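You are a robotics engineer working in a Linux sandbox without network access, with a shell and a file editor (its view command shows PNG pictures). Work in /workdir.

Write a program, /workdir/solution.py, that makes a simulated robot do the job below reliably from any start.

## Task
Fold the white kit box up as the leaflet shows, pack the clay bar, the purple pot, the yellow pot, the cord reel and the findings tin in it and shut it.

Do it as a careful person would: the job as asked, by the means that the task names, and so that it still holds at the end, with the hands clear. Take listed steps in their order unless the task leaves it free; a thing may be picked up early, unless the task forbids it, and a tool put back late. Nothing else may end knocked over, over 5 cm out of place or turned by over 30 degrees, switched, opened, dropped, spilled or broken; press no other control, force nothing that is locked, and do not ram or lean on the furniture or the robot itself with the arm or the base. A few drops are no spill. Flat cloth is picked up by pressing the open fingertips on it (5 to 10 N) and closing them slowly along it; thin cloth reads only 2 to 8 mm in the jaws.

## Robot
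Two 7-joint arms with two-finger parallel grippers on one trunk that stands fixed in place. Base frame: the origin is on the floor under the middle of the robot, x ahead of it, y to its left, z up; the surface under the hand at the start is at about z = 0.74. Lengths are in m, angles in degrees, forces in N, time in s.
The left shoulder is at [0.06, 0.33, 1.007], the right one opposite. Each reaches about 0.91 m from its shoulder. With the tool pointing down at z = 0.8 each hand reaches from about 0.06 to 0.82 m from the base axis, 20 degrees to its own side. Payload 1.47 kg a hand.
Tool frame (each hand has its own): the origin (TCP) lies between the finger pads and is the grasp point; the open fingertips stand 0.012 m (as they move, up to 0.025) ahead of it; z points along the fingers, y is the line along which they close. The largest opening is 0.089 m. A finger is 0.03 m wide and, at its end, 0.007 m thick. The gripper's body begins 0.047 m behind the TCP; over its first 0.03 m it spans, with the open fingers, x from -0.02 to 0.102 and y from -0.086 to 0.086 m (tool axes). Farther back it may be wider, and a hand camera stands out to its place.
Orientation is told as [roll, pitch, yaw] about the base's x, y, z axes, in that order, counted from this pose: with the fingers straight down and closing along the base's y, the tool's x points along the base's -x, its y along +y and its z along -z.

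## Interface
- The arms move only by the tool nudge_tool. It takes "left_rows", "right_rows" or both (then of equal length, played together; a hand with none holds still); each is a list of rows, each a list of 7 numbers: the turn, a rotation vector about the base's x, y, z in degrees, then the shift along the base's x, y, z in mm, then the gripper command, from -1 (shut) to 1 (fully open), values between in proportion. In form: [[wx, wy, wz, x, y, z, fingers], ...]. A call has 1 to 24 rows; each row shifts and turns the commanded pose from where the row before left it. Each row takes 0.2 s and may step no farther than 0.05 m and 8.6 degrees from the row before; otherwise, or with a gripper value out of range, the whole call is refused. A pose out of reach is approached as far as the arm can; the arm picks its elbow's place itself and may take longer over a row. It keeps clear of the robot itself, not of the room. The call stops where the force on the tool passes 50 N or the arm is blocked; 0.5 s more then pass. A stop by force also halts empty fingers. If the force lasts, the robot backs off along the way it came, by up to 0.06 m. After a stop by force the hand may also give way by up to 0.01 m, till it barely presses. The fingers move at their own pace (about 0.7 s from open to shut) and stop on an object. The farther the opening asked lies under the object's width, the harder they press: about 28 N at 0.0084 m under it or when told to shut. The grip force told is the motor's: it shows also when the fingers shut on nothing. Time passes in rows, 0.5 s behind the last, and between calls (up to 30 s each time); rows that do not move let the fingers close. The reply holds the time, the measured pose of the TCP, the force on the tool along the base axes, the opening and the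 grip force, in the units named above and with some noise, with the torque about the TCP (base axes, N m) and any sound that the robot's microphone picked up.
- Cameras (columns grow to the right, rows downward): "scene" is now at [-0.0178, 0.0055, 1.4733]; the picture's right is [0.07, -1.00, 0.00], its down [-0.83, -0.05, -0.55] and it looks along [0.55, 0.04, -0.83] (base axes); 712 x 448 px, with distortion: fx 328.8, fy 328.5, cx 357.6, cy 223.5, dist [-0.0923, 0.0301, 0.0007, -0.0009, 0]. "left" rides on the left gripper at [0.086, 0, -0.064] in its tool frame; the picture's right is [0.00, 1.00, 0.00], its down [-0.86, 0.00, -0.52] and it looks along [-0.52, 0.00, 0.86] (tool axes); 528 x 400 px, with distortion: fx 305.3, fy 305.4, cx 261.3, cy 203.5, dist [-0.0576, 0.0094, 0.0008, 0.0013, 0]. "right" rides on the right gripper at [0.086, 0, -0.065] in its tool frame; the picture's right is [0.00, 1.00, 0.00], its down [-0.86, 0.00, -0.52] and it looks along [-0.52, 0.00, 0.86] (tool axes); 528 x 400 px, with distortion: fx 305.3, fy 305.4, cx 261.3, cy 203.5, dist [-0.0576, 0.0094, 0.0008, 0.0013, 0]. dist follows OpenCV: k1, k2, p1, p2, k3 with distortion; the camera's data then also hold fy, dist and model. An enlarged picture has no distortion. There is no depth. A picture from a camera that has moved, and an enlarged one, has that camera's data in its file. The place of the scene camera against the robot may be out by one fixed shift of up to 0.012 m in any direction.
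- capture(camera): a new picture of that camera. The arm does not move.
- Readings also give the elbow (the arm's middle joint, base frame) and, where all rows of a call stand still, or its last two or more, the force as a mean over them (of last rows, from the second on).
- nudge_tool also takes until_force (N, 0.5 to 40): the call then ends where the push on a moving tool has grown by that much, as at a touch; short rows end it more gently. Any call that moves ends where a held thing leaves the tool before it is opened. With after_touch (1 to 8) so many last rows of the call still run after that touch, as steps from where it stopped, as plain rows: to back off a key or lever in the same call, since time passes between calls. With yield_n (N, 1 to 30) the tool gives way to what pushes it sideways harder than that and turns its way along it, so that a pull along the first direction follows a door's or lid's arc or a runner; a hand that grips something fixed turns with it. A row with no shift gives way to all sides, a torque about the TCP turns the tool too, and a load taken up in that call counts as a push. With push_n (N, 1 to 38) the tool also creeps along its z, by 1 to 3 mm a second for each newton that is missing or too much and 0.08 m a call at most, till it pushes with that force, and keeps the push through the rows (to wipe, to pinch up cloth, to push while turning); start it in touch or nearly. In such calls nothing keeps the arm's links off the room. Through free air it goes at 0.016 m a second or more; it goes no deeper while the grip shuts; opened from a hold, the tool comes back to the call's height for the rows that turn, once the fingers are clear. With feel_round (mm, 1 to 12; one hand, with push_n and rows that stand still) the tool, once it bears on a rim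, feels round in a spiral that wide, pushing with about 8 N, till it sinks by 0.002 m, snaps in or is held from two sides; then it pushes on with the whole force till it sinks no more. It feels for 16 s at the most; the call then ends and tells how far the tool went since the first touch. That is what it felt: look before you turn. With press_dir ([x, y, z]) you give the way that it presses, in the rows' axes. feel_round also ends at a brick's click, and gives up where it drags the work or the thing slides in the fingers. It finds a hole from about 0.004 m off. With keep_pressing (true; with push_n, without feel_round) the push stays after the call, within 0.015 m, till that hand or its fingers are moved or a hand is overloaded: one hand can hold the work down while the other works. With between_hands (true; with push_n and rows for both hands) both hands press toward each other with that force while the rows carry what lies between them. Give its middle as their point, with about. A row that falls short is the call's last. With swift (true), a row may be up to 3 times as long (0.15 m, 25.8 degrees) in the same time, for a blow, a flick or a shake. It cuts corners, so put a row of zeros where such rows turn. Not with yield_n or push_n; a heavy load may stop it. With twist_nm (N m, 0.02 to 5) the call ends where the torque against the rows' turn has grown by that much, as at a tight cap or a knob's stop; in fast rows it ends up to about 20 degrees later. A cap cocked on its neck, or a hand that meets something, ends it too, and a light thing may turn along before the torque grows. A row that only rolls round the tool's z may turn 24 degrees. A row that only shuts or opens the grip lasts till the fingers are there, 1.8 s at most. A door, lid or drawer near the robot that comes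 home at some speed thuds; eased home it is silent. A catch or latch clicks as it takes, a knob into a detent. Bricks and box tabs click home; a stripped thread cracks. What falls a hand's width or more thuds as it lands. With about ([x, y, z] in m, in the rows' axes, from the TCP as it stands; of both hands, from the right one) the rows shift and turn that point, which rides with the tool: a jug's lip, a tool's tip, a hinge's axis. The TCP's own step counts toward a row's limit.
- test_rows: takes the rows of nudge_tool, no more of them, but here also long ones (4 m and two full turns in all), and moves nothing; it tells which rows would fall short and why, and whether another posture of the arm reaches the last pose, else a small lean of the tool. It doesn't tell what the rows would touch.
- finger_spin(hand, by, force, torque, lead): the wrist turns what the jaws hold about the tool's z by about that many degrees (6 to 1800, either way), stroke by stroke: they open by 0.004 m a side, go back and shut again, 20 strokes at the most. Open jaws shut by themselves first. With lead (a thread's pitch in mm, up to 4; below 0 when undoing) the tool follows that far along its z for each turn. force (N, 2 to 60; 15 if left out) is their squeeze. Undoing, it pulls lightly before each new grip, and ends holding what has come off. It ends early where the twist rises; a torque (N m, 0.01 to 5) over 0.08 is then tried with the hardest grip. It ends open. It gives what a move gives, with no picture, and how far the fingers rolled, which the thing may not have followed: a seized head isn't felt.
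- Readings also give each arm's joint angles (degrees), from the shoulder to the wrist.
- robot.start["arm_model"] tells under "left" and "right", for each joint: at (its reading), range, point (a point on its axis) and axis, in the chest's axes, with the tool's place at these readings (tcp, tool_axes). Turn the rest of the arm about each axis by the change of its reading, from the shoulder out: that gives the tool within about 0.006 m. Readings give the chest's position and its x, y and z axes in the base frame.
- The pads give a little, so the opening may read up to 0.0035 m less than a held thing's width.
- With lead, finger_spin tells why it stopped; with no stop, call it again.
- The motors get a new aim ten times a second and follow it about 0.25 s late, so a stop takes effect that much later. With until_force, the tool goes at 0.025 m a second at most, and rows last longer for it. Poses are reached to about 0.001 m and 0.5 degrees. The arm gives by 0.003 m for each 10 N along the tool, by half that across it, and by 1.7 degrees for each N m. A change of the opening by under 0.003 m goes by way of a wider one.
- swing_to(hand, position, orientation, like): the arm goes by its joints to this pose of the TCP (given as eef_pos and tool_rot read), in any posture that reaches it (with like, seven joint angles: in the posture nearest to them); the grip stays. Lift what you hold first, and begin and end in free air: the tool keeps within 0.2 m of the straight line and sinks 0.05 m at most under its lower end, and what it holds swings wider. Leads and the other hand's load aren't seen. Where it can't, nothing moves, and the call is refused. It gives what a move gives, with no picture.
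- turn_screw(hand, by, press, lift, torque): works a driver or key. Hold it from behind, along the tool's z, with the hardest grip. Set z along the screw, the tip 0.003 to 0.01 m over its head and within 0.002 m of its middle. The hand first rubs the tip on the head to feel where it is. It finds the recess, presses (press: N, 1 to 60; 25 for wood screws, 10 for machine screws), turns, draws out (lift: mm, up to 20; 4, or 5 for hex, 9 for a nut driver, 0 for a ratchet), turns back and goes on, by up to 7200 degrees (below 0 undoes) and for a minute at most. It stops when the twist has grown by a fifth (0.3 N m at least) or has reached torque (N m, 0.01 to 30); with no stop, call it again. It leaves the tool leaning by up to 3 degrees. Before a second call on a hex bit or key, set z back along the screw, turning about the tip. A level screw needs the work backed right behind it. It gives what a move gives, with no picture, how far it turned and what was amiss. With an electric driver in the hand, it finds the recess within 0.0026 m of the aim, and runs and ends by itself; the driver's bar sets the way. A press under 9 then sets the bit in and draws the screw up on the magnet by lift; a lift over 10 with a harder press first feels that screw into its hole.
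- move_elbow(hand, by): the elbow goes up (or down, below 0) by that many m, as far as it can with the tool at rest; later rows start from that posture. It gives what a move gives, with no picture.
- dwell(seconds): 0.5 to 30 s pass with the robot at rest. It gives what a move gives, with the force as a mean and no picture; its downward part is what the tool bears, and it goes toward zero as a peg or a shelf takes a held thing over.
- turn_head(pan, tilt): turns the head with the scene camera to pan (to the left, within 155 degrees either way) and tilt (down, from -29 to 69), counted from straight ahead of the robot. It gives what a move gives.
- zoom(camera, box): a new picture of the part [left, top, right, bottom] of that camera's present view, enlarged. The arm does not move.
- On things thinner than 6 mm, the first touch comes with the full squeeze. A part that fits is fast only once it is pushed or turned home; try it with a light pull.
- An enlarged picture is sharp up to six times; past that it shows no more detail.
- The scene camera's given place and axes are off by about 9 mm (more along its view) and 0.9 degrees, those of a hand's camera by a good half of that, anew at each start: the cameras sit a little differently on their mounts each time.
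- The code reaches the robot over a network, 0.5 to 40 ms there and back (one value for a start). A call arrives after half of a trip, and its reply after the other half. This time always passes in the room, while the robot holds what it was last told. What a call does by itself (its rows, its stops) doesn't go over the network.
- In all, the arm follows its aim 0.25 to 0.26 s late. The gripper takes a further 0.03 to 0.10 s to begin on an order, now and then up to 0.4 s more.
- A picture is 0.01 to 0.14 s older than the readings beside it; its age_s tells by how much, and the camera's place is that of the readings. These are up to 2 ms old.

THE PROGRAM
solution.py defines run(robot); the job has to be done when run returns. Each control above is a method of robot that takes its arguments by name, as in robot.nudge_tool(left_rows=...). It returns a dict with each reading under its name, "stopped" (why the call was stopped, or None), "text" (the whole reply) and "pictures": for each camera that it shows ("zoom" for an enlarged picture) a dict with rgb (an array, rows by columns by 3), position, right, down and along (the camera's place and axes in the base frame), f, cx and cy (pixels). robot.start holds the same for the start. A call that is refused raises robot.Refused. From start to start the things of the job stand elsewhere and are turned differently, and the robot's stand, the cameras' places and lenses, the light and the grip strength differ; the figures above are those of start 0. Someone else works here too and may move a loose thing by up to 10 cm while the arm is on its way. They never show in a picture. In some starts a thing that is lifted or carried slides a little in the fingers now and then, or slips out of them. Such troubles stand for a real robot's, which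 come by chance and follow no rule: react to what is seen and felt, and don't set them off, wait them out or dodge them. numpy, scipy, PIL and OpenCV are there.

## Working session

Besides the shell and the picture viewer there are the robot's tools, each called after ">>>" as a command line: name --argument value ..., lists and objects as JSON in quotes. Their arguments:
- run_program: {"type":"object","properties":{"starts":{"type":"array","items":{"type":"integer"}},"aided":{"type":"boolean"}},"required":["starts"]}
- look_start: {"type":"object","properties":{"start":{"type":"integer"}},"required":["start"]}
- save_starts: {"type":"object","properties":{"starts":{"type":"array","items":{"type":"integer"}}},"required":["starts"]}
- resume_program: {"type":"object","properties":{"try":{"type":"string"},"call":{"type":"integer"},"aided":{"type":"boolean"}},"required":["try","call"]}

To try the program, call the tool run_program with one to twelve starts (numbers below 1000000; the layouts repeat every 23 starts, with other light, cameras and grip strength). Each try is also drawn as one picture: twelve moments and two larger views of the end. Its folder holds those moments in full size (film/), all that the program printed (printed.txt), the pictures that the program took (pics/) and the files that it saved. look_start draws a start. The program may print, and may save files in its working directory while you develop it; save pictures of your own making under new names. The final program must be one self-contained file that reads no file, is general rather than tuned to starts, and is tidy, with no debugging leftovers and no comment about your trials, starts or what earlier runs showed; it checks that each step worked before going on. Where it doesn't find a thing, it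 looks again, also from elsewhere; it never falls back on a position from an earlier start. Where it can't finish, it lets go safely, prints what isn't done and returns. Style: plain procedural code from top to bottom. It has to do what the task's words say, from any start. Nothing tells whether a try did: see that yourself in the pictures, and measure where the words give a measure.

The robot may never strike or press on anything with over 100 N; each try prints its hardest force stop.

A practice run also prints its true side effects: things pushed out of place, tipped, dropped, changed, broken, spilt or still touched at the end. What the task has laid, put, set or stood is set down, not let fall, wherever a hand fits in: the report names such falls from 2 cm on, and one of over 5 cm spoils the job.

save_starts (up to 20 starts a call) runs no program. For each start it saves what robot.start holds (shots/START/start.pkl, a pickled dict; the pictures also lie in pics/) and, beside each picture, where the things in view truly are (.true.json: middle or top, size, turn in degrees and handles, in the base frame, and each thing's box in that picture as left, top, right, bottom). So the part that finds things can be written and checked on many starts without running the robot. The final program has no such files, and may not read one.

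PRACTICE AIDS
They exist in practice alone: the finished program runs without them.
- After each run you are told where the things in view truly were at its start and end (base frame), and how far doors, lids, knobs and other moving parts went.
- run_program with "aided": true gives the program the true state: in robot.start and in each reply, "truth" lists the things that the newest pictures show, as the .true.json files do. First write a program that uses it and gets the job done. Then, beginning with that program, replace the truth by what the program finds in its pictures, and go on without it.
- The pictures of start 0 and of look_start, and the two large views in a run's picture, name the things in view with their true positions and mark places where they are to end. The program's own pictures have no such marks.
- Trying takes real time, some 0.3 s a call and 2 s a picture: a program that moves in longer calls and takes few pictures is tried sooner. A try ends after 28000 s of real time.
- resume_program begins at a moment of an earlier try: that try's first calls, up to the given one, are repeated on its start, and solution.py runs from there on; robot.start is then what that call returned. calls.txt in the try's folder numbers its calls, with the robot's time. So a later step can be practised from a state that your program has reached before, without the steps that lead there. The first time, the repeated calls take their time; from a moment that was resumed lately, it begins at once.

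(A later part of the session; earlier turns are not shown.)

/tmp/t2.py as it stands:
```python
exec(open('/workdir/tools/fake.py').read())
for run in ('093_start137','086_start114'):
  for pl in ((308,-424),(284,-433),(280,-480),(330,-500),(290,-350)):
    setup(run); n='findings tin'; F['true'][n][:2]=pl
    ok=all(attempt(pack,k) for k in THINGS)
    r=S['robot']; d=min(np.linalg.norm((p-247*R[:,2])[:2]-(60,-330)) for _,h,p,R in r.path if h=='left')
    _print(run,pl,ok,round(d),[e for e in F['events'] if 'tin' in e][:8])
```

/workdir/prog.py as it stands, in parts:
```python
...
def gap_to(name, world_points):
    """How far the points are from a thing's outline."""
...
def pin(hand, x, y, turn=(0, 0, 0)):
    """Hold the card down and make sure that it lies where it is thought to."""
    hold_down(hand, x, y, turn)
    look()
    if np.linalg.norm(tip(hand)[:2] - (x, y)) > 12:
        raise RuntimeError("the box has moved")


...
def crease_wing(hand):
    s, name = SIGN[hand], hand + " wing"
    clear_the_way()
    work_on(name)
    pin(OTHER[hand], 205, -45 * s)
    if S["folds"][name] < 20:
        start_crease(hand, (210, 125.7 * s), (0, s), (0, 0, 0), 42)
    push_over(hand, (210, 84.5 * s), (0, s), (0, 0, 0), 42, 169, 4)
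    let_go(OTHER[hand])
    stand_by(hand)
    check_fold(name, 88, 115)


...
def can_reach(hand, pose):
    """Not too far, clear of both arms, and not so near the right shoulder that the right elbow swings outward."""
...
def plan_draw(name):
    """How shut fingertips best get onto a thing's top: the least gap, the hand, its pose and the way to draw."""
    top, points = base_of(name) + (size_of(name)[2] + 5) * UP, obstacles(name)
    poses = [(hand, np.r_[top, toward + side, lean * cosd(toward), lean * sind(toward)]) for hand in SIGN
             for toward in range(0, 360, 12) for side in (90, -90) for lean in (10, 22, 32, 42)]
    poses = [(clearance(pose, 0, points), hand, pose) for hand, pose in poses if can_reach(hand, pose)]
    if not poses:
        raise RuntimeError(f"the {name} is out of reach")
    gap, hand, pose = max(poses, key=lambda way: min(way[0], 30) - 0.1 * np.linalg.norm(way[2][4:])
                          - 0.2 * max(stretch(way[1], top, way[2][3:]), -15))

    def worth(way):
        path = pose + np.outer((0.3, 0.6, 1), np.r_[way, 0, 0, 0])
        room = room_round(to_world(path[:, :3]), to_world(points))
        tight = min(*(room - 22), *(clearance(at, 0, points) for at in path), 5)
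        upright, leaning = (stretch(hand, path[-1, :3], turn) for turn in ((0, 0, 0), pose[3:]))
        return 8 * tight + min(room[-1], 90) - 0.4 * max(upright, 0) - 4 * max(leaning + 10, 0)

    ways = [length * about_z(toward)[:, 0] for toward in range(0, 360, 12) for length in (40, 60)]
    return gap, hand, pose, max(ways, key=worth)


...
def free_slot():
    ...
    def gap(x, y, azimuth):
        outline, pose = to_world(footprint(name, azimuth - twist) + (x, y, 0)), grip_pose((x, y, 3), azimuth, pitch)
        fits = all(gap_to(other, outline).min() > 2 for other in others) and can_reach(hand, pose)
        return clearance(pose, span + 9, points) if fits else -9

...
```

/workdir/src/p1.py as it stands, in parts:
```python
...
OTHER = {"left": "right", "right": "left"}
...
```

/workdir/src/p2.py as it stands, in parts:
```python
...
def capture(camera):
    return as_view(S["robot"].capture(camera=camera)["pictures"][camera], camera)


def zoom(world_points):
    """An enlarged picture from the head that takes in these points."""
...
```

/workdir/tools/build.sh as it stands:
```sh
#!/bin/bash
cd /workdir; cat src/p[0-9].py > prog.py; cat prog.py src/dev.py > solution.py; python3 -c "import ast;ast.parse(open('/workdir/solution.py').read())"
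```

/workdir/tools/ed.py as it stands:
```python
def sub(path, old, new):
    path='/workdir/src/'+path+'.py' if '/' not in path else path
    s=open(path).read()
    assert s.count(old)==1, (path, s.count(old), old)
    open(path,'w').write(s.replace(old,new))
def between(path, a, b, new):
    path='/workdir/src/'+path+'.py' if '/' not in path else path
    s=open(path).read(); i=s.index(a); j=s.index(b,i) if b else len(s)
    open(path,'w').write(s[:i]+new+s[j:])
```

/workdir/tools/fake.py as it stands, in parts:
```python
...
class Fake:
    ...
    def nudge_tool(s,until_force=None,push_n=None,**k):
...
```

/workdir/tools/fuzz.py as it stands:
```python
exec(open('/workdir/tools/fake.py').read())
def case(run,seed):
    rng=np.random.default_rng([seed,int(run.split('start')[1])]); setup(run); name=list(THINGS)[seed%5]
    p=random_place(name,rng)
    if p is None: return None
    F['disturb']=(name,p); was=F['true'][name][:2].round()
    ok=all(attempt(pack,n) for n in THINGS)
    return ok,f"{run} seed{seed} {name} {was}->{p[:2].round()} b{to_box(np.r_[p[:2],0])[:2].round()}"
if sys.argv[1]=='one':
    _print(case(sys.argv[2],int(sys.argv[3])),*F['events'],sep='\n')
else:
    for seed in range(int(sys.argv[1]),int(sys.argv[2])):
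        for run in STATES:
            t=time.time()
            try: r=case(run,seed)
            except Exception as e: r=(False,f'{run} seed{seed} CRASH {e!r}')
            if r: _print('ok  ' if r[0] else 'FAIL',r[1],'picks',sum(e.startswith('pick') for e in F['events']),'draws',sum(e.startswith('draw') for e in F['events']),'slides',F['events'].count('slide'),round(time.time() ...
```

```bash
cd /workdir; python3 - <<'E'
exec(open('tools/ed.py').read())
sub('p7','''        fits = all(gap_to(other, outline).min() > 2 for other in others) and can_reach(hand, pose)
''','''        covered = np.r_[outline, [outline.mean(0)]]
        fits = all(gap_to(other, covered).min() > 2 for other in others) and can_reach(hand, pose)
''')
E
tools/build.sh; sed -i "s/if h=='left')/if h=='left') if any(q[1]=='left' for q in r.path) else 0/" /tmp/t2.py; python3 /tmp/t2.py 2>&1 | sed 's/findings //g' | cut -c1-430; (python3 tools/fuzz.py 5 8 > /tmp/fz1.txt 2>&1 &); python3 tools/fuzz.py 8 11 > /tmp/fz2.txt 2>&1; cat /tmp/fz[12].txt | grep -c ^ok; grep -h FAIL /tmp/fz[12].txt | cut -c1-220; grep -h "^ok.*\['" /tmp/fz[012].txt | cut -c1-220 | head -20
```

```text
093_start137 (308, -424) True 226 ['pick tin left [-89.  -0.  24.]', 'set tin [ 391. -290.] b[-33. -36.]']
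093_start137 (284, -433) True 223 ['pick tin left [-89.  -1.  30.]', 'set tin [ 391. -289.] b[-33. -36.]']
093_start137 (280, -480) True 221 ['pick tin left [-89.  -1.  48.]', 'Trouble in pack: there is no room to stand the tin', 'set tin [ 280. -480.] b[-200. -180.]', 'pick tin left [-89.  -1.  48.]', 'Trouble in pack: there is no room to stand the tin', 'set tin [ 280. -480.] b[-200. -180.]', 'pick tin left [-89.  -1.  48.]', 'Trouble in pack: there is no room to stand the tin']
093_start137 (330, -500) True 0 ['pick tin right [-29.  -0.   0.]', 'set tin [ 391. -290.] b[-33. -36.]']
093_start137 (290, -350) True 269 ['pick tin left [-137.    9.    8.]', 'set tin [ 391. -290.] b[-33. -36.]']
086_start114 (308, -424) True 225 ['pick tin left [-77.  -5.  23.]', 'set tin [ 397. -280.] b[-33. -36.]']
086_start114 (284, -433) True 224 ['pick tin left [-89.  -0.  30.]', 'set tin [ 398. -279.] b[-32. -36.]']
086_start114 (280, -480) True 218 ['pick tin left [-89.  -1.  48.]', 'set tin [ 277. -314.] b[-158.  -30.]', 'pick tin left [-137.    4.    4.]', 'set tin [ 397. -280.] b[-33. -36.]']
086_start114 (330, -500) True 0 ['pick tin right [-29.   0.  -0.]', 'set tin [ 397. -280.] b[-33. -36.]']
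086_start114 (290, -350) True 261 ['pick tin left [-125.    7.   10.]', 'set tin [ 397. -280.] b[-33. -36.]']
Still running in the background as job /tmp/bash_jobs.1000/4d671984fb25 (pid 3301).
```

```bash
cd /workdir; cat /tmp/fz[12].txt | grep -c ^ok; grep -h FAIL /tmp/fz[12].txt | cut -c1-220; grep -h "^ok.*\['" /tmp/fz[012].txt | cut -c1-220 | head -20; pkill -f fuzz.py
```

```text
142
FAIL 082_start50 seed5 clay bar [831.  86.]->[904.  91.] b[495. -62.] picks 1 draws 0 slides 0 2 ['the clay bar is out of reach', 'the clay bar is out of reach']
FAIL 084_start73 seed5 clay bar [832.  86.]->[892.  94.] b[487. -59.] picks 1 draws 0 slides 0 2 ['the clay bar is out of reach', 'the clay bar is out of reach']
FAIL 082_start50 seed6 purple pot [914. 188.]->[978. 185.] b[587.  15.] picks 1 draws 0 slides 0 2 ['the purple pot is out of reach', 'the purple pot is out of reach']
FAIL 084_start31 seed6 purple pot [ 895. -195.]->[ 914. -282.] b[ 507. -372.] picks 1 draws 0 slides 1 32 ['the purple pot does not go into the tray', 'the purple pot does not go into the tray']
FAIL 087_start42 seed6 purple pot [ 878. -240.]->[ 938. -198.] b[ 508. -287.] picks 1 draws 0 slides 0 3 ['the fingers found nothing under them', 'the purple pot is out of reach']
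FAIL 081_start43 seed7 yellow pot [ 858. -264.]->[ 937. -269.] b[ 513. -346.] picks 2 draws 0 slides 0 4 ['the fingers found nothing under them', 'the yellow pot is out of reach']
FAIL 087_start38 seed8 cord reel [ 880. -185.]->[ 938. -208.] b[ 503. -297.] picks 3 draws 0 slides 0 5 ['the cord reel is out of reach', 'the cord reel is out of reach']
ok   093_start66 seed2 yellow pot [ 855. -265.]->[ 804. -201.] b[ 383. -274.] picks 5 draws 0 slides 0 7 ['the fingers found nothing under them']
```

```bash
cd /workdir; python3 - <<'E'
exec(open('tools/ed.py').read())
sub('p7','for lean in (10, 22, 32, 42)]','for lean in (10, 22, 32, 42, 52)]')
E
tools/build.sh; awk 'length>120' prog.py; timeout 100 python3 tools/fuzz.py one 084_start73 5 2>&1 | cut -c1-150 | head -6
```

```text
(True, '084_start73 seed5 clay bar [832.  86.]->[892.  94.] b[487. -59.]')
Trouble in pack: the clay bar has moved
pick purple pot left [-12. -53.  11.]
set purple pot [743. 213.] b[365.  88.]
draw clay bar
pick clay bar left [-66. -20.  44.]
```

>>> run_program --starts '[183,92,93,94,95,96]' --aided true

```text
start 183: the program ran to its end; ended at 911 s after 457 calls; force stops 1, the hardest at 50 N; side effects: none; picture: runs/101_start183/film.png
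truly, at the start (base frame, m): white kit box middle [0.534, -0.288, 0.741], turned -80.0 degrees; clay bar middle [0.487, -0.502, 0.751], turned 112.0 degrees; white kit box inside top [0.535, -0.288, 0.743], turned -80.0 degrees; purple pot middle [0.569, -0.508, 0.752], turned -101.0 degrees; yellow pot middle [0.737, -0.496, 0.752], turned -105.0 degrees; cord reel middle [0.408, -0.516, 0.752], turned -180.0 degrees; findings tin middle [0.308, -0.424, 0.75], turned 94.0 degrees; leaflet middle [0.542, -0.665, 0.873], turned -179.0 degrees; white kit box right front ear middle [0.452, -0.417, 0.741], turned to -0.0 degrees (shut 90.0, open 0.0); white kit box left front ear middle [0.413, -0.193, 0.741], turned to -0.0 degrees (shut 90.0, open 0.0); white kit box left side middle [0.514, -0.176, 0.741], turned to 0.0 degrees (shut 90.0, open 0.0); white kit box inner wall middle [0.379, -0.314, 0.741], turned to 0.0 degrees (shut 90.0, open 0.0); white kit box wall top middle [0.406, -0.31, 0.741], turned to -0.0 degrees (shut 90.0, open 0.0); white kit box right side middle [0.553, -0.4, 0.741], turned to 0.0 degrees (shut 90.0, open 0.0); white kit box front wall middle [0.434, -0.305, 0.741], turned to -0.0 degrees (shut 90.0, open 0.0); white kit box left back ear middle [0.614, -0.159, 0.741], turned to 0.0 degrees (shut 90.0, open 0.0)
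truly, at the end (base frame, m): white kit box middle [0.426, -0.236, 0.741], turned -72.0 degrees; findings tin middle [0.401, -0.282, 0.753], turned -171.0 degrees; leaflet middle [0.542, -0.665, 0.873], turned -179.0 degrees; white kit box left back ear middle [0.477, -0.155, 0.766], turned to 89.5 degrees (shut 90.0, open 0.0); white kit box left lid wing middle [0.405, -0.155, 0.768], turned to 92.7 degrees (shut 90.0, open 0.0); white kit box left side middle [0.398, -0.151, 0.766], turned to 89.7 degrees (shut 90.0, open 0.0); white kit box back wall middle [0.499, -0.212, 0.766], turned to 87.6 degrees (shut 90.0, open 0.0); white kit box lid middle [0.432, -0.234, 0.787], turned to 95.0 degrees (shut 90.0, open 0.0); white kit box left front ear middle [0.337, -0.202, 0.766], turned to 89.6 degrees (shut 90.0, open 0.0); white kit box right side middle [0.453, -0.321, 0.766], turned to 89.7 degrees (shut 90.0, open 0.0); white kit box right lid wing middle [0.456, -0.315, 0.768], turned to 90.8 degrees (shut 90.0, open 0.0); white kit box wall top middle [0.356, -0.259, 0.791], turned to 87.3 degrees (shut 90.0, open 0.0); white kit box lid flap middle [0.363, -0.256, 0.764], turned to 84.7 degrees (shut 90.0, open 0.0); white kit box inner wall middle [0.359, -0.257, 0.767], turned to 91.9 degrees (shut 90.0, open 0.0); white kit box front wall middle [0.352, -0.26, 0.766], turned to 89.4 degrees (shut 90.0, open 0.0)
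truly, parts that move: white kit box right front ear turns from 90 (shut) to 0 (open) degrees: -0 at the start, -0 to 163.7 on the way, 89.6 at the end; white kit box left front ear turns from 90 (shut) to 0 (open) degrees: -0 at the start, -0 to 163.7 on the way, 89.6 at the end; white kit box left side turns from 90 (shut) to 0 (open) degrees: 0 at the start, 0 to 123.9 on the way, 89.7 at the end; white kit box inner wall turns from 90 (shut) to 0 (open) degrees: 0 at the start, 0 to 110.6 on the way, 91.9 at the end; white kit box wall top turns from 90 (shut) to 0 (open) degrees: -0 at the start, -0 to 89.2 on the way, 87.3 at the end; white kit box right side turns from 90 (shut) to 0 (open) degrees: 0 at the start, 0 to 123.9 on the way, 89.7 at the end; white kit box front wall turns from 90 (shut) to 0 (open) degrees: -0 at the start, -0.1 to 90.3 on the way, 89.4 at the end; white kit box left back ear turns from 90 (shut) to 0 (open) degrees: 0 at the start, 0 to 163.8 on the way, 89.5 at the end
The box is folded, packed and shut.

start 92: the program ran to its end; ended at 869 s after 458 calls; force stops 0; side effects: none; picture: runs/101_start92/film.png
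truly, at the start (base frame, m): white kit box middle [0.538, 0.068, 0.741], turned -96.0 degrees; clay bar middle [0.565, -0.179, 0.751], turned 156.0 degrees; white kit box inside top [0.539, 0.068, 0.743], turned -96.0 degrees; purple pot middle [0.65, -0.196, 0.752], turned 101.0 degrees; yellow pot middle [0.857, -0.227, 0.752], turned -34.0 degrees; cord reel middle [0.394, -0.128, 0.752], turned -37.0 degrees; findings tin middle [0.308, -0.121, 0.75], turned 87.0 degrees; leaflet middle [0.58, -0.363, 0.873], turned 180.0 degrees; white kit box front wall middle [0.437, 0.079, 0.741], turned to -0.0 degrees (shut 90.0, open 0.0); white kit box wall top middle [0.409, 0.082, 0.741], turned to -0.0 degrees (shut 90.0, open 0.0); white kit box inner wall middle [0.382, 0.085, 0.741], turned to 0.0 degrees (shut 90.0, open 0.0); white kit box left front ear middle [0.448, 0.192, 0.741], turned to -0.0 degrees (shut 90.0, open 0.0); white kit box left side middle [0.55, 0.181, 0.741], turned to 0.0 degrees (shut 90.0, open 0.0); white kit box right front ear middle [0.424, -0.034, 0.741], turned to -0.0 degrees (shut 90.0, open 0.0); white kit box right side middle [0.525, -0.045, 0.741], turned to 0.0 degrees (shut 90.0, open 0.0); white kit box back wall middle [0.638, 0.057, 0.741], turned to -0.0 degrees (shut 90.0, open 0.0)
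truly, at the end (base frame, m): white kit box middle [0.416, 0.018, 0.741], turned -83.0 degrees; clay bar middle [0.466, 0.026, 0.754], turned 97.0 degrees; white kit box inside top [0.418, 0.018, 0.743], turned -83.0 degrees; purple pot middle [0.425, 0.056, 0.755], turned 100.0 degrees; yellow pot middle [0.433, -0.017, 0.755], turned -36.0 degrees; cord reel middle [0.379, 0.052, 0.755], turned -122.0 degrees; findings tin middle [0.386, -0.021, 0.753], turned -153.0 degrees; leaflet middle [0.58, -0.363, 0.873], turned 180.0 degrees; white kit box left side middle [0.406, 0.106, 0.766], turned to 89.7 degrees (shut 90.0, open 0.0); white kit box left lid wing middle [0.411, 0.101, 0.768], turned to 95.2 degrees (shut 90.0, open 0.0); white kit box right side middle [0.427, -0.071, 0.766], turned to 89.7 degrees (shut 90.0, open 0.0); white kit box right lid wing middle [0.431, -0.065, 0.768], turned to 91.0 degrees (shut 90.0, open 0.0); white kit box left back ear middle [0.482, 0.088, 0.766], turned to 89.5 degrees (shut 90.0, open 0.0); white kit box left front ear middle [0.336, 0.069, 0.766], turned to 89.6 degrees (shut 90.0, open 0.0); white kit box right back ear middle [0.496, -0.035, 0.766], turned to 89.5 degrees (shut 90.0, open 0.0); white kit box lid middle [0.423, 0.019, 0.787], turned to 95.0 degrees (shut 90.0, open 0.0)
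truly, parts that move: white kit box front wall turns from 90 (shut) to 0 (open) degrees: -0 at the start, -0 to 90.7 on the way, 89.4 at the end; white kit box wall top turns from 90 (shut) to 0 (open) degrees: -0 at the start, -0 to 89.7 on the way, 87.4 at the end; white kit box inner wall turns from 90 (shut) to 0 (open) degrees: 0 at the start, 0 to 108.6 on the way, 91.8 at the end; white kit box left front ear turns from 90 (shut) to 0 (open) degrees: -0 at the start, -0 to 164.1 on the way, 89.6 at the end; white kit box left side turns from 90 (shut) to 0 (open) degrees: 0 at the start, 0 to 127.6 on the way, 89.7 at the end; white kit box right front ear turns from 90 (shut) to 0 (open) degrees: -0 at the start, -0 to 160.5 on the way, 89.6 at the end; white kit box right side turns from 90 (shut) to 0 (open) degrees: 0 at the start, 0 to 122.9 on the way, 89.7 at the end; white kit box back wall turns from 90 (shut) to 0 (open) degrees: -0 at the start, -0.1 to 90.5 on the way, 87.6 at the end
The box is folded, packed and shut.

start 93: the program ran to its end; ended at 852 s after 445 calls; force stops 0; side effects: none; picture: runs/101_start93/film.png
truly, at the start (base frame, m): white kit box middle [0.452, 0.022, 0.741], turned -93.0 degrees; clay bar middle [0.616, -0.189, 0.751], turned 156.0 degrees; white kit box inside top [0.453, 0.022, 0.743], turned -93.0 degrees; purple pot middle [0.814, -0.068, 0.752], turned 102.0 degrees; yellow pot middle [0.819, -0.151, 0.752], turned -52.0 degrees; cord reel middle [0.519, -0.214, 0.752], turned 44.0 degrees; findings tin middle [0.431, -0.196, 0.75], turned 174.0 degrees; white kit box right front ear middle [0.343, -0.086, 0.741], turned to -0.0 degrees (shut 90.0, open 0.0); white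 kit box left side middle [0.457, 0.136, 0.741], turned to 0.0 degrees (shut 90.0, open 0.0); white kit box right side middle [0.446, -0.091, 0.741], turned to 0.0 degrees (shut 90.0, open 0.0); white kit box left front ear middle [0.355, 0.141, 0.741], turned to -0.0 degrees (shut 90.0, open 0.0); white kit box left back ear middle [0.558, 0.131, 0.741], turned to 0.0 degrees (shut 90.0, open 0.0); white kit box front wall middle [0.35, 0.028, 0.741], turned to -0.0 degrees (shut 90.0, open 0.0); white kit box wall top middle [0.323, 0.029, 0.741], turned to -0.0 degrees (shut 90.0, open 0.0); white kit box back wall middle [0.553, 0.017, 0.741], turned to -0.0 degrees (shut 90.0, open 0.0); white kit box right back ear middle [0.546, -0.096, 0.741], turned to 0.0 degrees (shut 90.0, open 0.0)
truly, at the end (base frame, m): white kit box middle [0.418, -0.019, 0.741], turned -83.0 degrees; purple pot middle [0.428, 0.018, 0.755], turned 99.0 degrees; leaflet middle [0.61, -0.358, 0.873], turned -180.0 degrees; white kit box left side middle [0.406, 0.069, 0.766], turned to 89.7 degrees (shut 90.0, open 0.0); white kit box left lid wing middle [0.412, 0.064, 0.768], turned to 94.2 degrees (shut 90.0, open 0.0); white kit box left back ear middle [0.483, 0.051, 0.766], turned to 89.5 degrees (shut 90.0, open 0.0); white kit box right side middle [0.429, -0.108, 0.766], turned to 89.7 degrees (shut 90.0, open 0.0); white kit box right lid wing middle [0.434, -0.102, 0.768], turned to 90.5 degrees (shut 90.0, open 0.0); white kit box left front ear middle [0.337, 0.031, 0.766], turned to 89.6 degrees (shut 90.0, open 0.0); white kit box lid middle [0.425, -0.018, 0.787], turned to 95.0 degrees (shut 90.0, open 0.0); white kit box right back ear middle [0.499, -0.071, 0.766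], turned to 89.5 degrees (shut 90.0, open 0.0); white kit box back wall middle [0.495, -0.009, 0.766], turned to 87.6 degrees (shut 90.0, open 0.0); white kit box wall top middle [0.345, -0.029, 0.791], turned to 87.5 degrees (shut 90.0, open 0.0); white kit box inner wall middle [0.349, -0.028, 0.767], turned to 91.7 degrees (shut 90.0, open 0.0); white kit box lid flap middle [0.353, -0.028, 0.764], turned to 84.7 degrees (shut 90.0, open 0.0); white kit box front wall middle [0.342, -0.029, 0.766], turned to 89.4 degrees (shut 90.0, open 0.0)
truly, parts that move: white kit box right front ear turns from 90 (shut) to 0 (open) degrees: -0 at the start, -0 to 163.1 on the way, 89.6 at the end; white kit box left side turns from 90 (shut) to 0 (open) degrees: 0 at the start, 0 to 126.2 on the way, 89.7 at the end; white kit box right side turns from 90 (shut) to 0 (open) degrees: 0 at the start, 0 to 126.6 on the way, 89.7 at the end; white kit box left front ear turns from 90 (shut) to 0 (open) degrees: -0 at the start, -0 to 161.4 on the way, 89.6 at the end; white kit box left back ear turns from 90 (shut) to 0 (open) degrees: 0 at the start, 0 to 162 on the way, 89.5 at the end; white kit box front wall turns from 90 (shut) to 0 (open) degrees: -0 at the start, -0.1 to 90.6 on the way, 89.4 at the end; white kit box wall top turns from 90 (shut) to 0 (open) degrees: -0 at the start, -0 to 89.6 on the way, 87.5 at the end; white kit box back wall turns from 90 (shut) to 0 (open) degrees: -0 at the start, -0.1 to 90.5 on the way, 87.6 at the end
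Trouble in pack: the clay bar has moved
The box is folded, packed and shut.

start 94: the program ran to its end; ended at 878 s after 453 calls; force stops 0; side effects: none; picture: runs/101_start94/film.png
truly, at the start (base frame, m): white kit box middle [0.459, 0.03, 0.741], turned -57.0 degrees; clay bar middle [0.633, -0.171, 0.751], turned -10.0 degrees; white kit box inside top [0.461, 0.031, 0.743], turned -57.0 degrees; purple pot middle [0.819, -0.191, 0.752], turned 174.0 degrees; yellow pot middle [0.68, -0.056, 0.752], turned 133.0 degrees; cord reel middle [0.533, -0.176, 0.752], turned -156.0 degrees; findings tin middle [0.334, -0.176, 0.75], turned -101.0 degrees; leaflet middle [0.607, -0.358, 0.873], turned -178.0 degrees; white kit box left side middle [0.398, 0.126, 0.741], turned to 0.0 degrees (shut 90.0, open 0.0); white kit box left back ear middle [0.483, 0.18, 0.741], turned to 0.0 degrees (shut 90.0, open 0.0); white kit box right front ear middle [0.434, -0.121, 0.741], turned to -0.0 degrees (shut 90.0, open 0.0); white kit box back wall middle [0.544, 0.085, 0.741], turned to -0.0 degrees (shut 90.0, open 0.0); white kit box right side middle [0.52, -0.066, 0.741], turned to -0.0 degrees (shut 90.0, open 0.0); white kit box left front ear middle [0.312, 0.07, 0.741], turned to -0.0 degrees (shut 90.0, open 0.0); white kit box left lid wing middle [0.572, 0.225, 0.741], turned to 0.0 degrees (shut 90.0, open 0.0); white kit box front wall middle [0.374, -0.025, 0.741], turned to -0.0 degrees (shut 90.0, open 0.0)
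truly, at the end (base frame, m): white kit box middle [0.374, 0.026, 0.741], turned -74.0 degrees; clay bar middle [0.422, 0.04, 0.754], turned -73.0 degrees; white kit box inside top [0.376, 0.027, 0.743], turned -74.0 degrees; cord reel middle [0.332, 0.049, 0.755], turned -158.0 degrees; findings tin middle [0.349, -0.017, 0.753], turned -19.0 degrees; leaflet middle [0.607, -0.358, 0.873], turned -178.0 degrees; white kit box left side middle [0.349, 0.112, 0.766], turned to 89.7 degrees (shut 90.0, open 0.0); white kit box left lid wing middle [0.355, 0.107, 0.768], turned to 94.3 degrees (shut 90.0, open 0.0); white kit box left back ear middle [0.427, 0.106, 0.766], turned to 89.5 degrees (shut 90.0, open 0.0); white kit box right side middle [0.4, -0.059, 0.766], turned to 89.7 degrees (shut 90.0, open 0.0); white kit box left front ear middle [0.287, 0.063, 0.766], turned to 89.6 degrees (shut 90.0, open 0.0); white kit box right lid wing middle [0.403, -0.053, 0.768], turned to 90.9 degrees (shut 90.0, open 0.0); white kit box lid middle [0.381, 0.028, 0.787], turned to 95.0 degrees (shut 90.0, open 0.0); white kit box back wall middle [0.449, 0.048, 0.766], turned to 87.6 degrees (shut 90.0, open 0.0); white kit box right back ear middle [0.462, -0.012, 0.766], turned to 89.5 degrees (shut 90.0, open 0.0); white kit box wall top middle [0.304, 0.005, 0.791], turned to 86.6 degrees (shut 90.0, open 0.0)
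truly, parts that move: white kit box left side turns from 90 (shut) to 0 (open) degrees: 0 at the start, 0 to 125.9 on the way, 89.7 at the end; white kit box left back ear turns from 90 (shut) to 0 (open) degrees: 0 at the start, 0 to 164.1 on the way, 89.5 at the end; white kit box right front ear turns from 90 (shut) to 0 (open) degrees: -0 at the start, -0 to 161.2 on the way, 89.6 at the end; white kit box back wall turns from 90 (shut) to 0 (open) degrees: -0 at the start, -0.1 to 90.5 on the way, 87.6 at the end; white kit box right side turns from 90 (shut) to 0 (open) degrees: -0 at the start, -0 to 126.3 on the way, 89.7 at the end; white kit box left front ear turns from 90 (shut) to 0 (open) degrees: -0 at the start, -0 to 161.6 on the way, 89.6 at the end; white kit box left lid wing turns from 90 (shut) to 0 (open) degrees: 0 at the start, 0 to 163.4 on the way, 94.3 at the end; white kit box front wall turns from 90 (shut) to 0 (open) degrees: -0 at the start, -0.1 to 90.6 on the way, 89.4 at the end
The box is folded, packed and shut.

start 95: the program ran to its end; ended at 847 s after 437 calls; force stops 0; side effects: none; picture: runs/101_start95/film.png
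truly, at the start (base frame, m): white kit box middle [0.494, 0.012, 0.741], turned -86.0 degrees; clay bar middle [0.628, -0.18, 0.751], turned -149.0 degrees; white kit box inside top [0.495, 0.012, 0.743], turned -86.0 degrees; purple pot middle [0.813, -0.183, 0.752], turned 108.0 degrees; yellow pot middle [0.73, -0.157, 0.752], turned -8.0 degrees; cord reel middle [0.353, -0.133, 0.752], turned 16.0 degrees; findings tin middle [0.482, -0.179, 0.75], turned -47.0 degrees; white kit box right front ear middle [0.4, -0.109, 0.742], turned to 0.0 degrees (shut 90.0, open 0.0); leaflet middle [0.532, -0.338, 0.873], turned 178.0 degrees; white kit box right side middle [0.502, -0.101, 0.741], turned to -0.0 degrees (shut 90.0, open 0.0); white kit box inner wall middle [0.337, 0.0, 0.741], turned to 0.0 degrees (shut 90.0, open 0.0); white kit box wall top middle [0.365, 0.002, 0.741], turned to -0.0 degrees (shut 90.0, open 0.0); white kit box front wall middle [0.393, 0.005, 0.741], turned to -0.0 degrees (shut 90.0, open 0.0); white kit box left front ear middle [0.383, 0.118, 0.741], turned to -0.0 degrees (shut 90.0, open 0.0); white kit box left side middle [0.485, 0.126, 0.741], turned to -0.0 degrees (shut 90.0, open 0.0); white kit box right back ear middle [0.603, -0.093, 0.741], turned to 0.0 degrees (shut 90.0, open 0.0)
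truly, at the end (base frame, m): white kit box middle [0.41, 0.006, 0.741], turned -81.0 degrees; leaflet middle [0.532, -0.338, 0.873], turned 178.0 degrees; white kit box left side middle [0.396, 0.094, 0.766], turned to 89.7 degrees (shut 90.0, open 0.0); white kit box left lid wing middle [0.402, 0.089, 0.768], turned to 94.0 degrees (shut 90.0, open 0.0); white kit box left back ear middle [0.473, 0.078, 0.766], turned to 89.5 degrees (shut 90.0, open 0.0); white kit box right side middle [0.424, -0.082, 0.766], turned to 89.7 degrees (shut 90.0, open 0.0); white kit box right lid wing middle [0.428, -0.077, 0.768], turned to 90.4 degrees (shut 90.0, open 0.0); white kit box left front ear middle [0.328, 0.053, 0.766], turned to 89.6 degrees (shut 90.0, open 0.0); white kit box lid middle [0.417, 0.007, 0.787], turned to 95.0 degrees (shut 90.0, open 0.0); white kit box right back ear middle [0.492, -0.044, 0.766], turned to 89.5 degrees (shut 90.0, open 0.0); white kit box back wall middle [0.487, 0.018, 0.766], turned to 87.6 degrees (shut 90.0, open 0.0); white kit box wall top middle [0.338, -0.006, 0.791], turned to 86.8 degrees (shut 90.0, open 0.0); white kit box inner wall middle [0.341, -0.005, 0.767], turned to 92.3 degrees (shut 90.0, open 0.0); white kit box lid flap middle [0.346, -0.005, 0.764], turned to 84.7 degrees (shut 90.0, open 0.0); white kit box front wall middle [0.334, -0.006, 0.766], turned to 89.4 degrees (shut 90.0, open 0.0)
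truly, parts that move: white kit box right front ear turns from 90 (shut) to 0 (open) degrees: 0 at the start, 0 to 163.4 on the way, 89.6 at the end; white kit box right side turns from 90 (shut) to 0 (open) degrees: -0 at the start, -0 to 124.9 on the way, 89.7 at the end; white kit box inner wall turns from 90 (shut) to 0 (open) degrees: 0 at the start, 0 to 110.6 on the way, 92.3 at the end; white kit box wall top turns from 90 (shut) to 0 (open) degrees: -0 at the start, -0 to 89 on the way, 86.8 at the end; white kit box front wall turns from 90 (shut) to 0 (open) degrees: -0 at the start, -0.1 to 90.6 on the way, 89.4 at the end; white kit box left front ear turns from 90 (shut) to 0 (open) degrees: -0 at the start, -0 to 163 on the way, 89.6 at the end; white kit box left side turns from 90 (shut) to 0 (open) degrees: -0 at the start, -0 to 126.6 on the way, 89.7 at the end; white kit box right back ear turns from 90 (shut) to 0 (open) degrees: 0 at the start, 0 to 162.1 on the way, 89.5 at the end
The box is folded, packed and shut.

start 96: the program ran to its end; ended at 922 s after 480 calls; force stops 0; side effects: none; picture: runs/101_start96/film.png
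truly, at the start (base frame, m): white kit box middle [0.555, 0.126, 0.741], turned -45.0 degrees; clay bar middle [0.833, 0.087, 0.751], turned -25.0 degrees; white kit box inside top [0.557, 0.127, 0.743], turned -45.0 degrees; purple pot middle [0.915, 0.189, 0.752], turned -100.0 degrees; yellow pot middle [0.677, -0.09, 0.752], turned 167.0 degrees; cord reel middle [0.598, -0.106, 0.752], turned -123.0 degrees; findings tin middle [0.625, -0.238, 0.75], turned 172.0 degrees; white kit box left side middle [0.475, 0.207, 0.741], turned to 0.0 degrees (shut 90.0, open 0.0); white kit box left front ear middle [0.403, 0.135, 0.741], turned to -0.0 degrees (shut 90.0, open 0.0); white kit box left back ear middle [0.547, 0.277, 0.741], turned to 0.0 degrees (shut 90.0, open 0.0); white kit box inner wall middle [0.444, 0.016, 0.741], turned to 0.0 degrees (shut 90.0, open 0.0); white kit box front wall middle [0.483, 0.055, 0.741], turned to -0.0 degrees (shut 90.0, open 0.0); white kit box right front ear middle [0.562, -0.027, 0.741], turned to -0.0 degrees (shut 90.0, open 0.0); white kit box wall top middle [0.463, 0.035, 0.741], turned to -0.0 degrees (shut 90.0, open 0.0); white kit box back wall middle [0.627, 0.197, 0.741], turned to -0.0 degrees (shut 90.0, open 0.0); white kit box left lid wing middle [0.626, 0.34, 0.741], turned to 0.0 degrees (shut 90.0, open 0.0)
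truly, at the end (base frame, m): white kit box middle [0.408, 0.063, 0.741], turned -84.0 degrees; purple pot middle [0.417, 0.102, 0.755], turned -111.0 degrees; white kit box left side middle [0.398, 0.152, 0.766], turned to 89.7 degrees (shut 90.0, open 0.0); white kit box left lid wing middle [0.404, 0.146, 0.768], turned to 93.7 degrees (shut 90.0, open 0.0); white kit box right side middle [0.417, -0.026, 0.766], turned to 89.7 degrees (shut 90.0, open 0.0); white kit box right lid wing middle [0.421, -0.02, 0.768], turned to 91.2 degrees (shut 90.0, open 0.0); white kit box right back ear middle [0.487, 0.009, 0.766], turned to 89.4 degrees (shut 90.0, open 0.0); white kit box left front ear middle [0.329, 0.115, 0.766], turned to 89.6 degrees (shut 90.0, open 0.0); white kit box left back ear middle [0.474, 0.132, 0.766], turned to 89.4 degrees (shut 90.0, open 0.0); white kit box right front ear middle [0.341, -0.004, 0.766], turned to 89.6 degrees (shut 90.0, open 0.0); white kit box lid middle [0.415, 0.064, 0.787], turned to 95.0 degrees (shut 90.0, open 0.0); white kit box wall top middle [0.335, 0.055, 0.791], turned to 87.1 degrees (shut 90.0, open 0.0); white kit box inner wall middle [0.338, 0.056, 0.767], turned to 92.1 degrees (shut 90.0, open 0.0); white kit box lid flap middle [0.343, 0.056, 0.764], turned to 84.7 degrees (shut 90.0, open 0.0); white kit box front wall middle [0.331, 0.055, 0.766], turned to 89.4 degrees (shut 90.0, open 0.0); white kit box back wall middle [0.485, 0.071, 0.766], turned to 87.6 degrees (shut 90.0, open 0.0)
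truly, parts that move: white kit box left side turns from 90 (shut) to 0 (open) degrees: 0 at the start, -0.1 to 126.2 on the way, 89.7 at the end; white kit box left front ear turns from 90 (shut) to 0 (open) degrees: -0 at the start, -0 to 162.2 on the way, 89.6 at the end; white kit box left back ear turns from 90 (shut) to 0 (open) degrees: 0 at the start, 0 to 163.6 on the way, 89.4 at the end; white kit box inner wall turns from 90 (shut) to 0 (open) degrees: 0 at the start, 0 to 110.6 on the way, 92.1 at the end; white kit box front wall turns from 90 (shut) to 0 (open) degrees: -0 at the start, -0.1 to 90.6 on the way, 89.4 at the end; white kit box right front ear turns from 90 (shut) to 0 (open) degrees: -0 at the start, -0 to 162.8 on the way, 89.6 at the end; white kit box wall top turns from 90 (shut) to 0 (open) degrees: -0 at the start, -0 to 89.4 on the way, 87.1 at the end; white kit box back wall turns from 90 (shut) to 0 (open) degrees: -0 at the start, -0.3 to 90.5 on the way, 87.6 at the end
The box is folded, packed and shut.
```

```bash
cd /workdir; grep -n -B3 -A3 "STOP [^t]" runs/101_start183/log.txt | cut -c1-330; grep -n -m2 -B4 "stops so far" runs/101_start183/log.txt | cut -c1-300; grep -h "set_down/shift.*STOP" runs/101_start9[35]/log.txt | grep -o "<.*>" | tr '\n' ' '
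```

```text
431-299 [579] start_crease/<genexpr>/lift_edge: L[213.7 100.3 35.4] f[1.6 5.4 4.2] (r[-2 -5 24]) LW68 
432-300 [580] <genexpr>/lift_edge/move: L[206.5 142.8 47.9] f[0.4 -0.1 0.2] (r[-4 -6 24]) LW31 
433-301 [585] crease_wing/push_over/move: L[211.6 60.8 10.5] f[-0.4 3.7 3.1] (r[-1 -9 22]) LW165 off[-1 2 0 0] 
434:302 [587] crease_wing/push_over/pause: L[210.1 58.4 10.8] f[0.3 0.8 2.6] STOP stopped (right hand): the force on the tool passed its limit at 50 N (the readings are from after the stop); the commanded pose is now the measured one | stopped (right hand): the force on the tool passed its limit at 50 N (the readings are from af
435-303 [590] crease_wing/push_over/move: L[209.9 130.2 70.8] f[-0.3 0.7 -0.1] LW93 
436-304 [591] crease_wing/let_go/shift: R[206.6 -41.5 78.7] f[0.2 0.3 0.1] 
437-305 [594] stand_by/travel/move: R[-107.2 -316.8 168.7] f[0.2 -0.6 -0.5] ELBOW-350 J[-21.5, -4.0, -11.6] 
<clay[457 -6 754 1] b[45 4]> <purple[413 19 756 0] b[7 36]> <yellow[369 11 756 1] b[-38 36]> <cord[423 -53 755 1] b[4 -37]> <findings[379 -60 753 0] b[-41 -36]> <clay[450 11 754 0] b[44 -1]> <purple[406 41 756 0] b[6 36]> <yellow[420 -30 756 0] b[7 -36]> <cord[360 32 755 0] b[-41 36]> <findings[374 -37 753 1] b[-40 -36]> 
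```

```bash
cd /workdir; grep -l "STOP stopped" runs/08[1-9]*/log.txt runs/09*/log.txt runs/10*/log.txt | while read f; do echo $f; grep "STOP stopped" $f | cut -c1-170 | head -3; done; grep -h "crease_wing/push_over/pause" runs/10*/log.txt | cut -c1-110
```

```text
runs/081_start43/log.txt
395 [814] pick_up/cross_to/move: R[-55.1 -307.1 111.4] f[0.1 -0. 0. ] w60 ELBOW-363 J[16.9, -25.8, -8.2] STOP stopped in row 13 (right hand): the arm was blocked (forearm
402 [837] pick_up/cross_to/move: R[-78. -303.2 80.6] f[-0.4 -0.9 0.9] w60 ELBOW-361 J[15.6, -28.5, -8.3] STOP stopped in row 14 (right hand): the arm was blocked (forearm
409 [860] pick_up/cross_to/move: R[-95.2 -304.8 58.3] f[-0.2 -0.5 0.1] w60 ELBOW-363 J[15.2, -29.2, -9.1] STOP stopped in row 14 (right hand): the arm was blocked (forear
runs/084_start68/log.txt
181 [395] lock_front/roll_front/pause: L[69. -7.9 30.4] f[0.2 2.9 4.3] w87 R[-31.1 -25.4 43.8] f[-0.2 -2.9 3.3] IW63 WT52 RB92 LB119 LF109 off[2 0 -3 0] STOP stopped (rig
196 [437] lock_front/roll_front/move: (l[0 3 5]) R[-32.3 -25.8 56.3] f[-0.6 1.8 3.7] IW53 RB93 WT43 LB112 RS90 off[1 4 0 0] STOP stopped in row 7 (right hand): the force 
442 [995] recover/back_off/shift: R[9.7 -9. 118.1] f[-0.3 0.5 -0.1] STOP stopped in row 8 (left hand): the force on the tool passed its limit at 51 N (the readings are fr
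runs/085_start23/log.txt
90 [173] pin/hold_down/shift: L[-45.2 55.7 3.6] f[-1.3 0.5 0.7] STOP stopped in row 3 (left hand): the force on the tool passed its limit at 50 N (the readings are from a
runs/085_start26/log.txt
106 [211] pin/hold_down/shift: L[3.9 57.3 3.2] f[-0.3 0.2 0.5] off[2 -1 1 0] STOP stopped in row 4 (left hand): the force on the tool passed its limit at 50 N (the readin
runs/086_start36/log.txt
168 [329] attempt/raise_front/move: R[-194.4 -1.2 4. ] f[-0.6 0.1 1.3] off[1 0 0 0] STOP stopped in row 15 (right hand): the force on the tool passed its limit at 50 N (t
runs/087_start42/log.txt
391 [779] park/cross_to/move: R[105.1 -342.9 328. ] f[-0.5 0.4 -0.1] w48 ELBOW-372 J[101.2, -11.3, -88.5] STOP stopped in row 14 (right hand): the arm was blocked (forear
runs/088_start42/log.txt
407 [786] cross_to/move/play2: R[112.2 -348.8 342.9] f[-0.7 0.3 -1.2] w48 ELBOW-362 J[105.9, -8.9, -94.9] STOP stopped in row 2 (right hand): the arm was blocked (forearm
runs/101_start183/log.txt
302 [587] crease_wing/push_over/pause: L[210.1 58.4 10.8] f[0.3 0.8 2.6] STOP stopped (right hand): the force on the tool passed its limit at 50 N (the readings are from 
291 [572] crease_wing/push_over/pause: L[205.9 44.2 2.7] f[-4.2 6.7 23.5] R[211.7 -63.8 11.3] f[-0.2 -3.1 3.3]
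314 [617] crease_wing/push_over/pause: L[210.3 61.4 9. ] f[1. 1.2 2. ] R[205.4 -45.1 2.9] f[-3. -4.6 25.6] LW1
271 [478] crease_wing/push_over/pause: L[205.7 45.2 2.6] f[-6.2 5.9 24.9] R[211.9 -64.6 10.6] f[0.5 -3.1 2.4] 
293 [520] crease_wing/push_over/pause: L[211.4 65.5 9.2] f[0. 2.9 3.1] R[204.4 -43.6 2.8] f[-5.1 -4.2 24.5] 
283 [529] crease_wing/push_over/pause: L[205.9 45.2 2.6] f[-4.6 6.1 24.3] R[210.6 -63. 10.6] f[1.1 -2.5 2.2] 
305 [572] crease_wing/push_over/pause: L[210.6 63.3 9.7] f[-0. 2.2 2.8] R[206.8 -44.1 2.6] f[-4.7 -3.8 24.2] 
283 [522] crease_wing/push_over/pause: L[207. 44.4 2.5] f[-4.8 5.1 23.7] R[212.9 -62. 11.1] f[0.1 -2.7 2.1] 
305 [566] crease_wing/push_over/pause: L[208.7 64.5 9.8] f[1.1 2.7 3. ] R[201.5 -42.2 2.8] f[-6. -6.4 23.1] 
279 [497] crease_wing/push_over/pause: L[205.8 45.5 2.8] f[-4.8 3.8 23.7] R[211.3 -64.8 10.8] f[0.9 -1.8 2.9] 
301 [540] crease_wing/push_over/pause: L[212.7 64.6 9.5] f[0.7 3.1 2.7] R[205.1 -44.7 2.9] f[-6.1 -4.7 23.6] 
279 [544] crease_wing/push_over/pause: L[204.1 45. 3.1] f[-3.6 6.6 25.2] R[211.7 -63. 11. ] f[-0.3 -2.9 2. ] 
302 [587] crease_wing/push_over/pause: L[210.1 58.4 10.8] f[0.3 0.8 2.6] STOP stopped (right hand): the force 
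288 [521] crease_wing/push_over/pause: L[203.9 49.4 2.4] f[-5.6 5.5 24.1] R[211.1 -61.8 13.1] f[0.3 -2.8 2.5] 
310 [565] crease_wing/push_over/pause: L[210.2 64. 9. ] f[0.3 2.8 2.9] R[204.9 -42.4 2.4] f[-5.6 -4.6 24. ] 
272 [502] crease_wing/push_over/pause: L[203.9 46.4 2.8] f[-6. 6.9 24.6] R[211. -62.6 10.4] f[0.3 -3. 2.9] 
294 [545] crease_wing/push_over/pause: L[211.4 63.2 10.2] f[1.3 1.2 1.7] R[206.5 -43.8 2.9] f[-6.1 -4.9 24.6] 
271 [510] crease_wing/push_over/pause: L[207.1 44.7 2.6] f[-5.6 6.7 24.7] R[210.8 -64.8 10.7] f[0.3 -2.3 3.2] 
294 [555] crease_wing/push_over/pause: L[211.9 62.4 10.6] f[0.3 1.6 3.1] R[205.9 -45. 2.7] f[-5.6 -4.5 24.2] 
274 [506] crease_wing/push_over/pause: L[204.5 45.2 2.6] f[-5.2 5.4 23.2] R[212. -64.3 11.5] f[-0.6 -2.7 2.8] 
296 [550] crease_wing/push_over/pause: L[212.3 62.9 10.5] f[1.5 1.8 3. ] R[205.9 -45.2 2.6] f[-4.8 -4.6 24.5] 
281 [527] crease_wing/push_over/pause: L[204.9 44.5 3.1] f[-5.7 5.2 24.6] R[210.6 -63.6 10.1] f[0.5 -2.7 4.4] 
303 [572] crease_wing/push_over/pause: L[212.1 63.2 11.1] f[0.5 2.8 2.4] R[203.8 -46.5 2.8] f[-5.4 -4.6 23.5] 
```

```bash
cd /workdir; python3 - <<'E'
exec(open('tools/ed.py').read())
sub('p6','pin(OTHER[hand], 205, -45 * s)','pin(OTHER[hand], 205, -49 * s, (0, 0, -4 * s))')
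E
tools/build.sh; ls view pics | head -40; grep -l -i leaflet runs/00[1-9]*/printed.txt 2>/dev/null | head; ls runs | head -5; ls runs/001*/pics | head -30
```

```text
pics:

view:
a.png
b.png
003_start12
004_start12
005_start12
006_start12
007_start0ls: cannot access 'runs/001*/pics': No such file or directory
```

```bash
cd /workdir; cat > solution.py <<'E'
import numpy as np, cv2
def run(robot):
    robot.turn_head(pan=-30, tilt=42)
    robot.nudge_tool(right_rows=[[0,0,0,-8,18,-6,1]]*12, left_rows=[[0,0,0,0,15,0,1]]*12)
    p=robot.capture(camera="scene")["pictures"]["scene"]
    cv2.imwrite("ov.png",np.asarray(p["rgb"])[...,::-1])
    d=np.array([0.884,-0.047,0.873])-p["position"]
    u=p["cx"]+p["f"]*(d@p["right"])/(d@p["along"]); v=p["cy"]+p["f"]*(d@p["down"])/(d@p["along"])
    z=robot.zoom(camera="scene",box=[int(u-75),int(v-47),int(u+75),int(v+47)])["pictures"]["zoom"]
    cv2.imwrite("lf.png",cv2.resize(np.asarray(z["rgb"])[...,::-1],None,fx=1.6,fy=1.6,interpolation=cv2.INTER_CUBIC))
E
find . -iname "*leaf*" | head; ls runs/003_start12/pics runs/004_start12/pics | head -30; tools/build.sh
```

```text
./runs/090_start44/leaf.pngls: cannot access 'runs/003_start12/pics': No such file or directory
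ls: cannot access 'runs/004_start12/pics': No such file or directory
```

View /workdir/runs/090_start44/leaf.png

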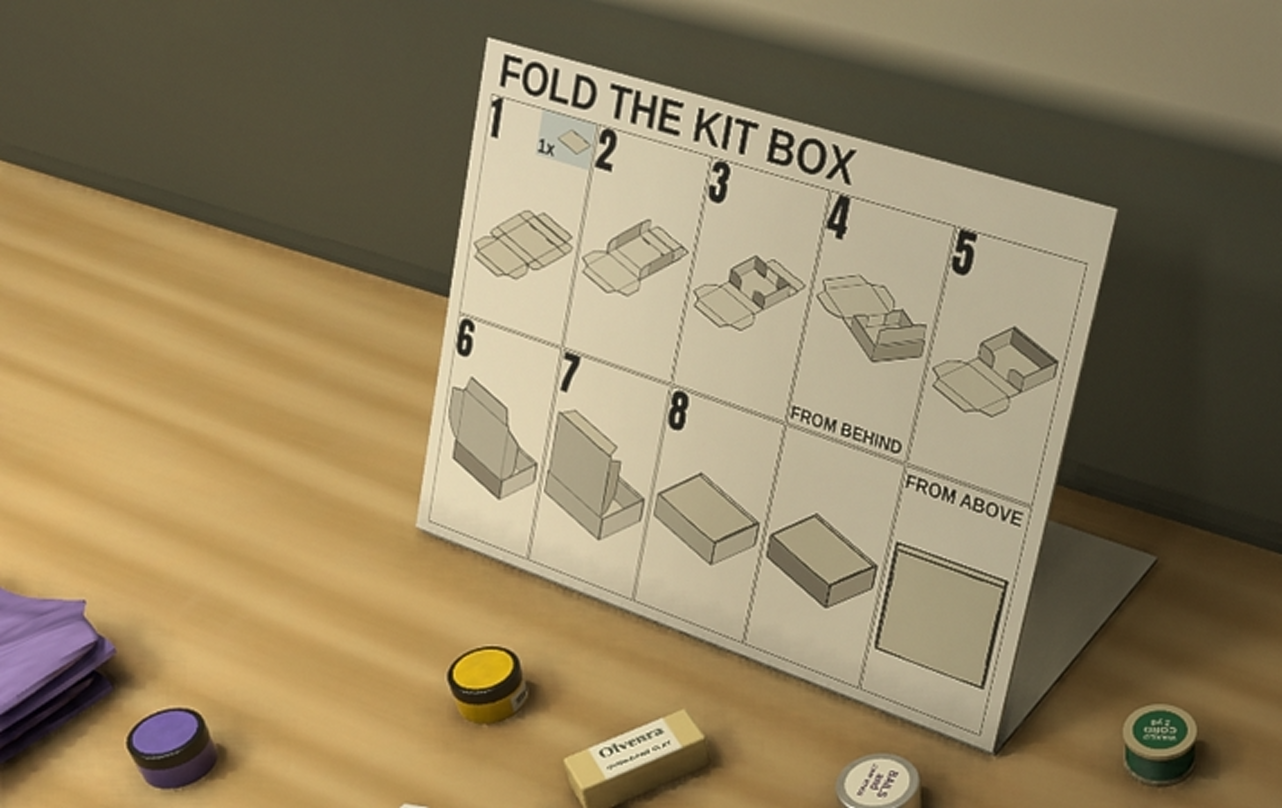

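```bash
cd /workdir; tools/build.sh; cp prog.py solution.py; cp prog.py prog_102.py; rm -rf src_bak_102; cp -r src src_bak_102; awk 'length>120' solution.py; python3 -m pyflakes solution.py 2>&1 | head; grep -n -i "trial\|start [0-9]\|debug\|open(" solution.py | head
```

```text
python3.13: No module named pyflakes
```

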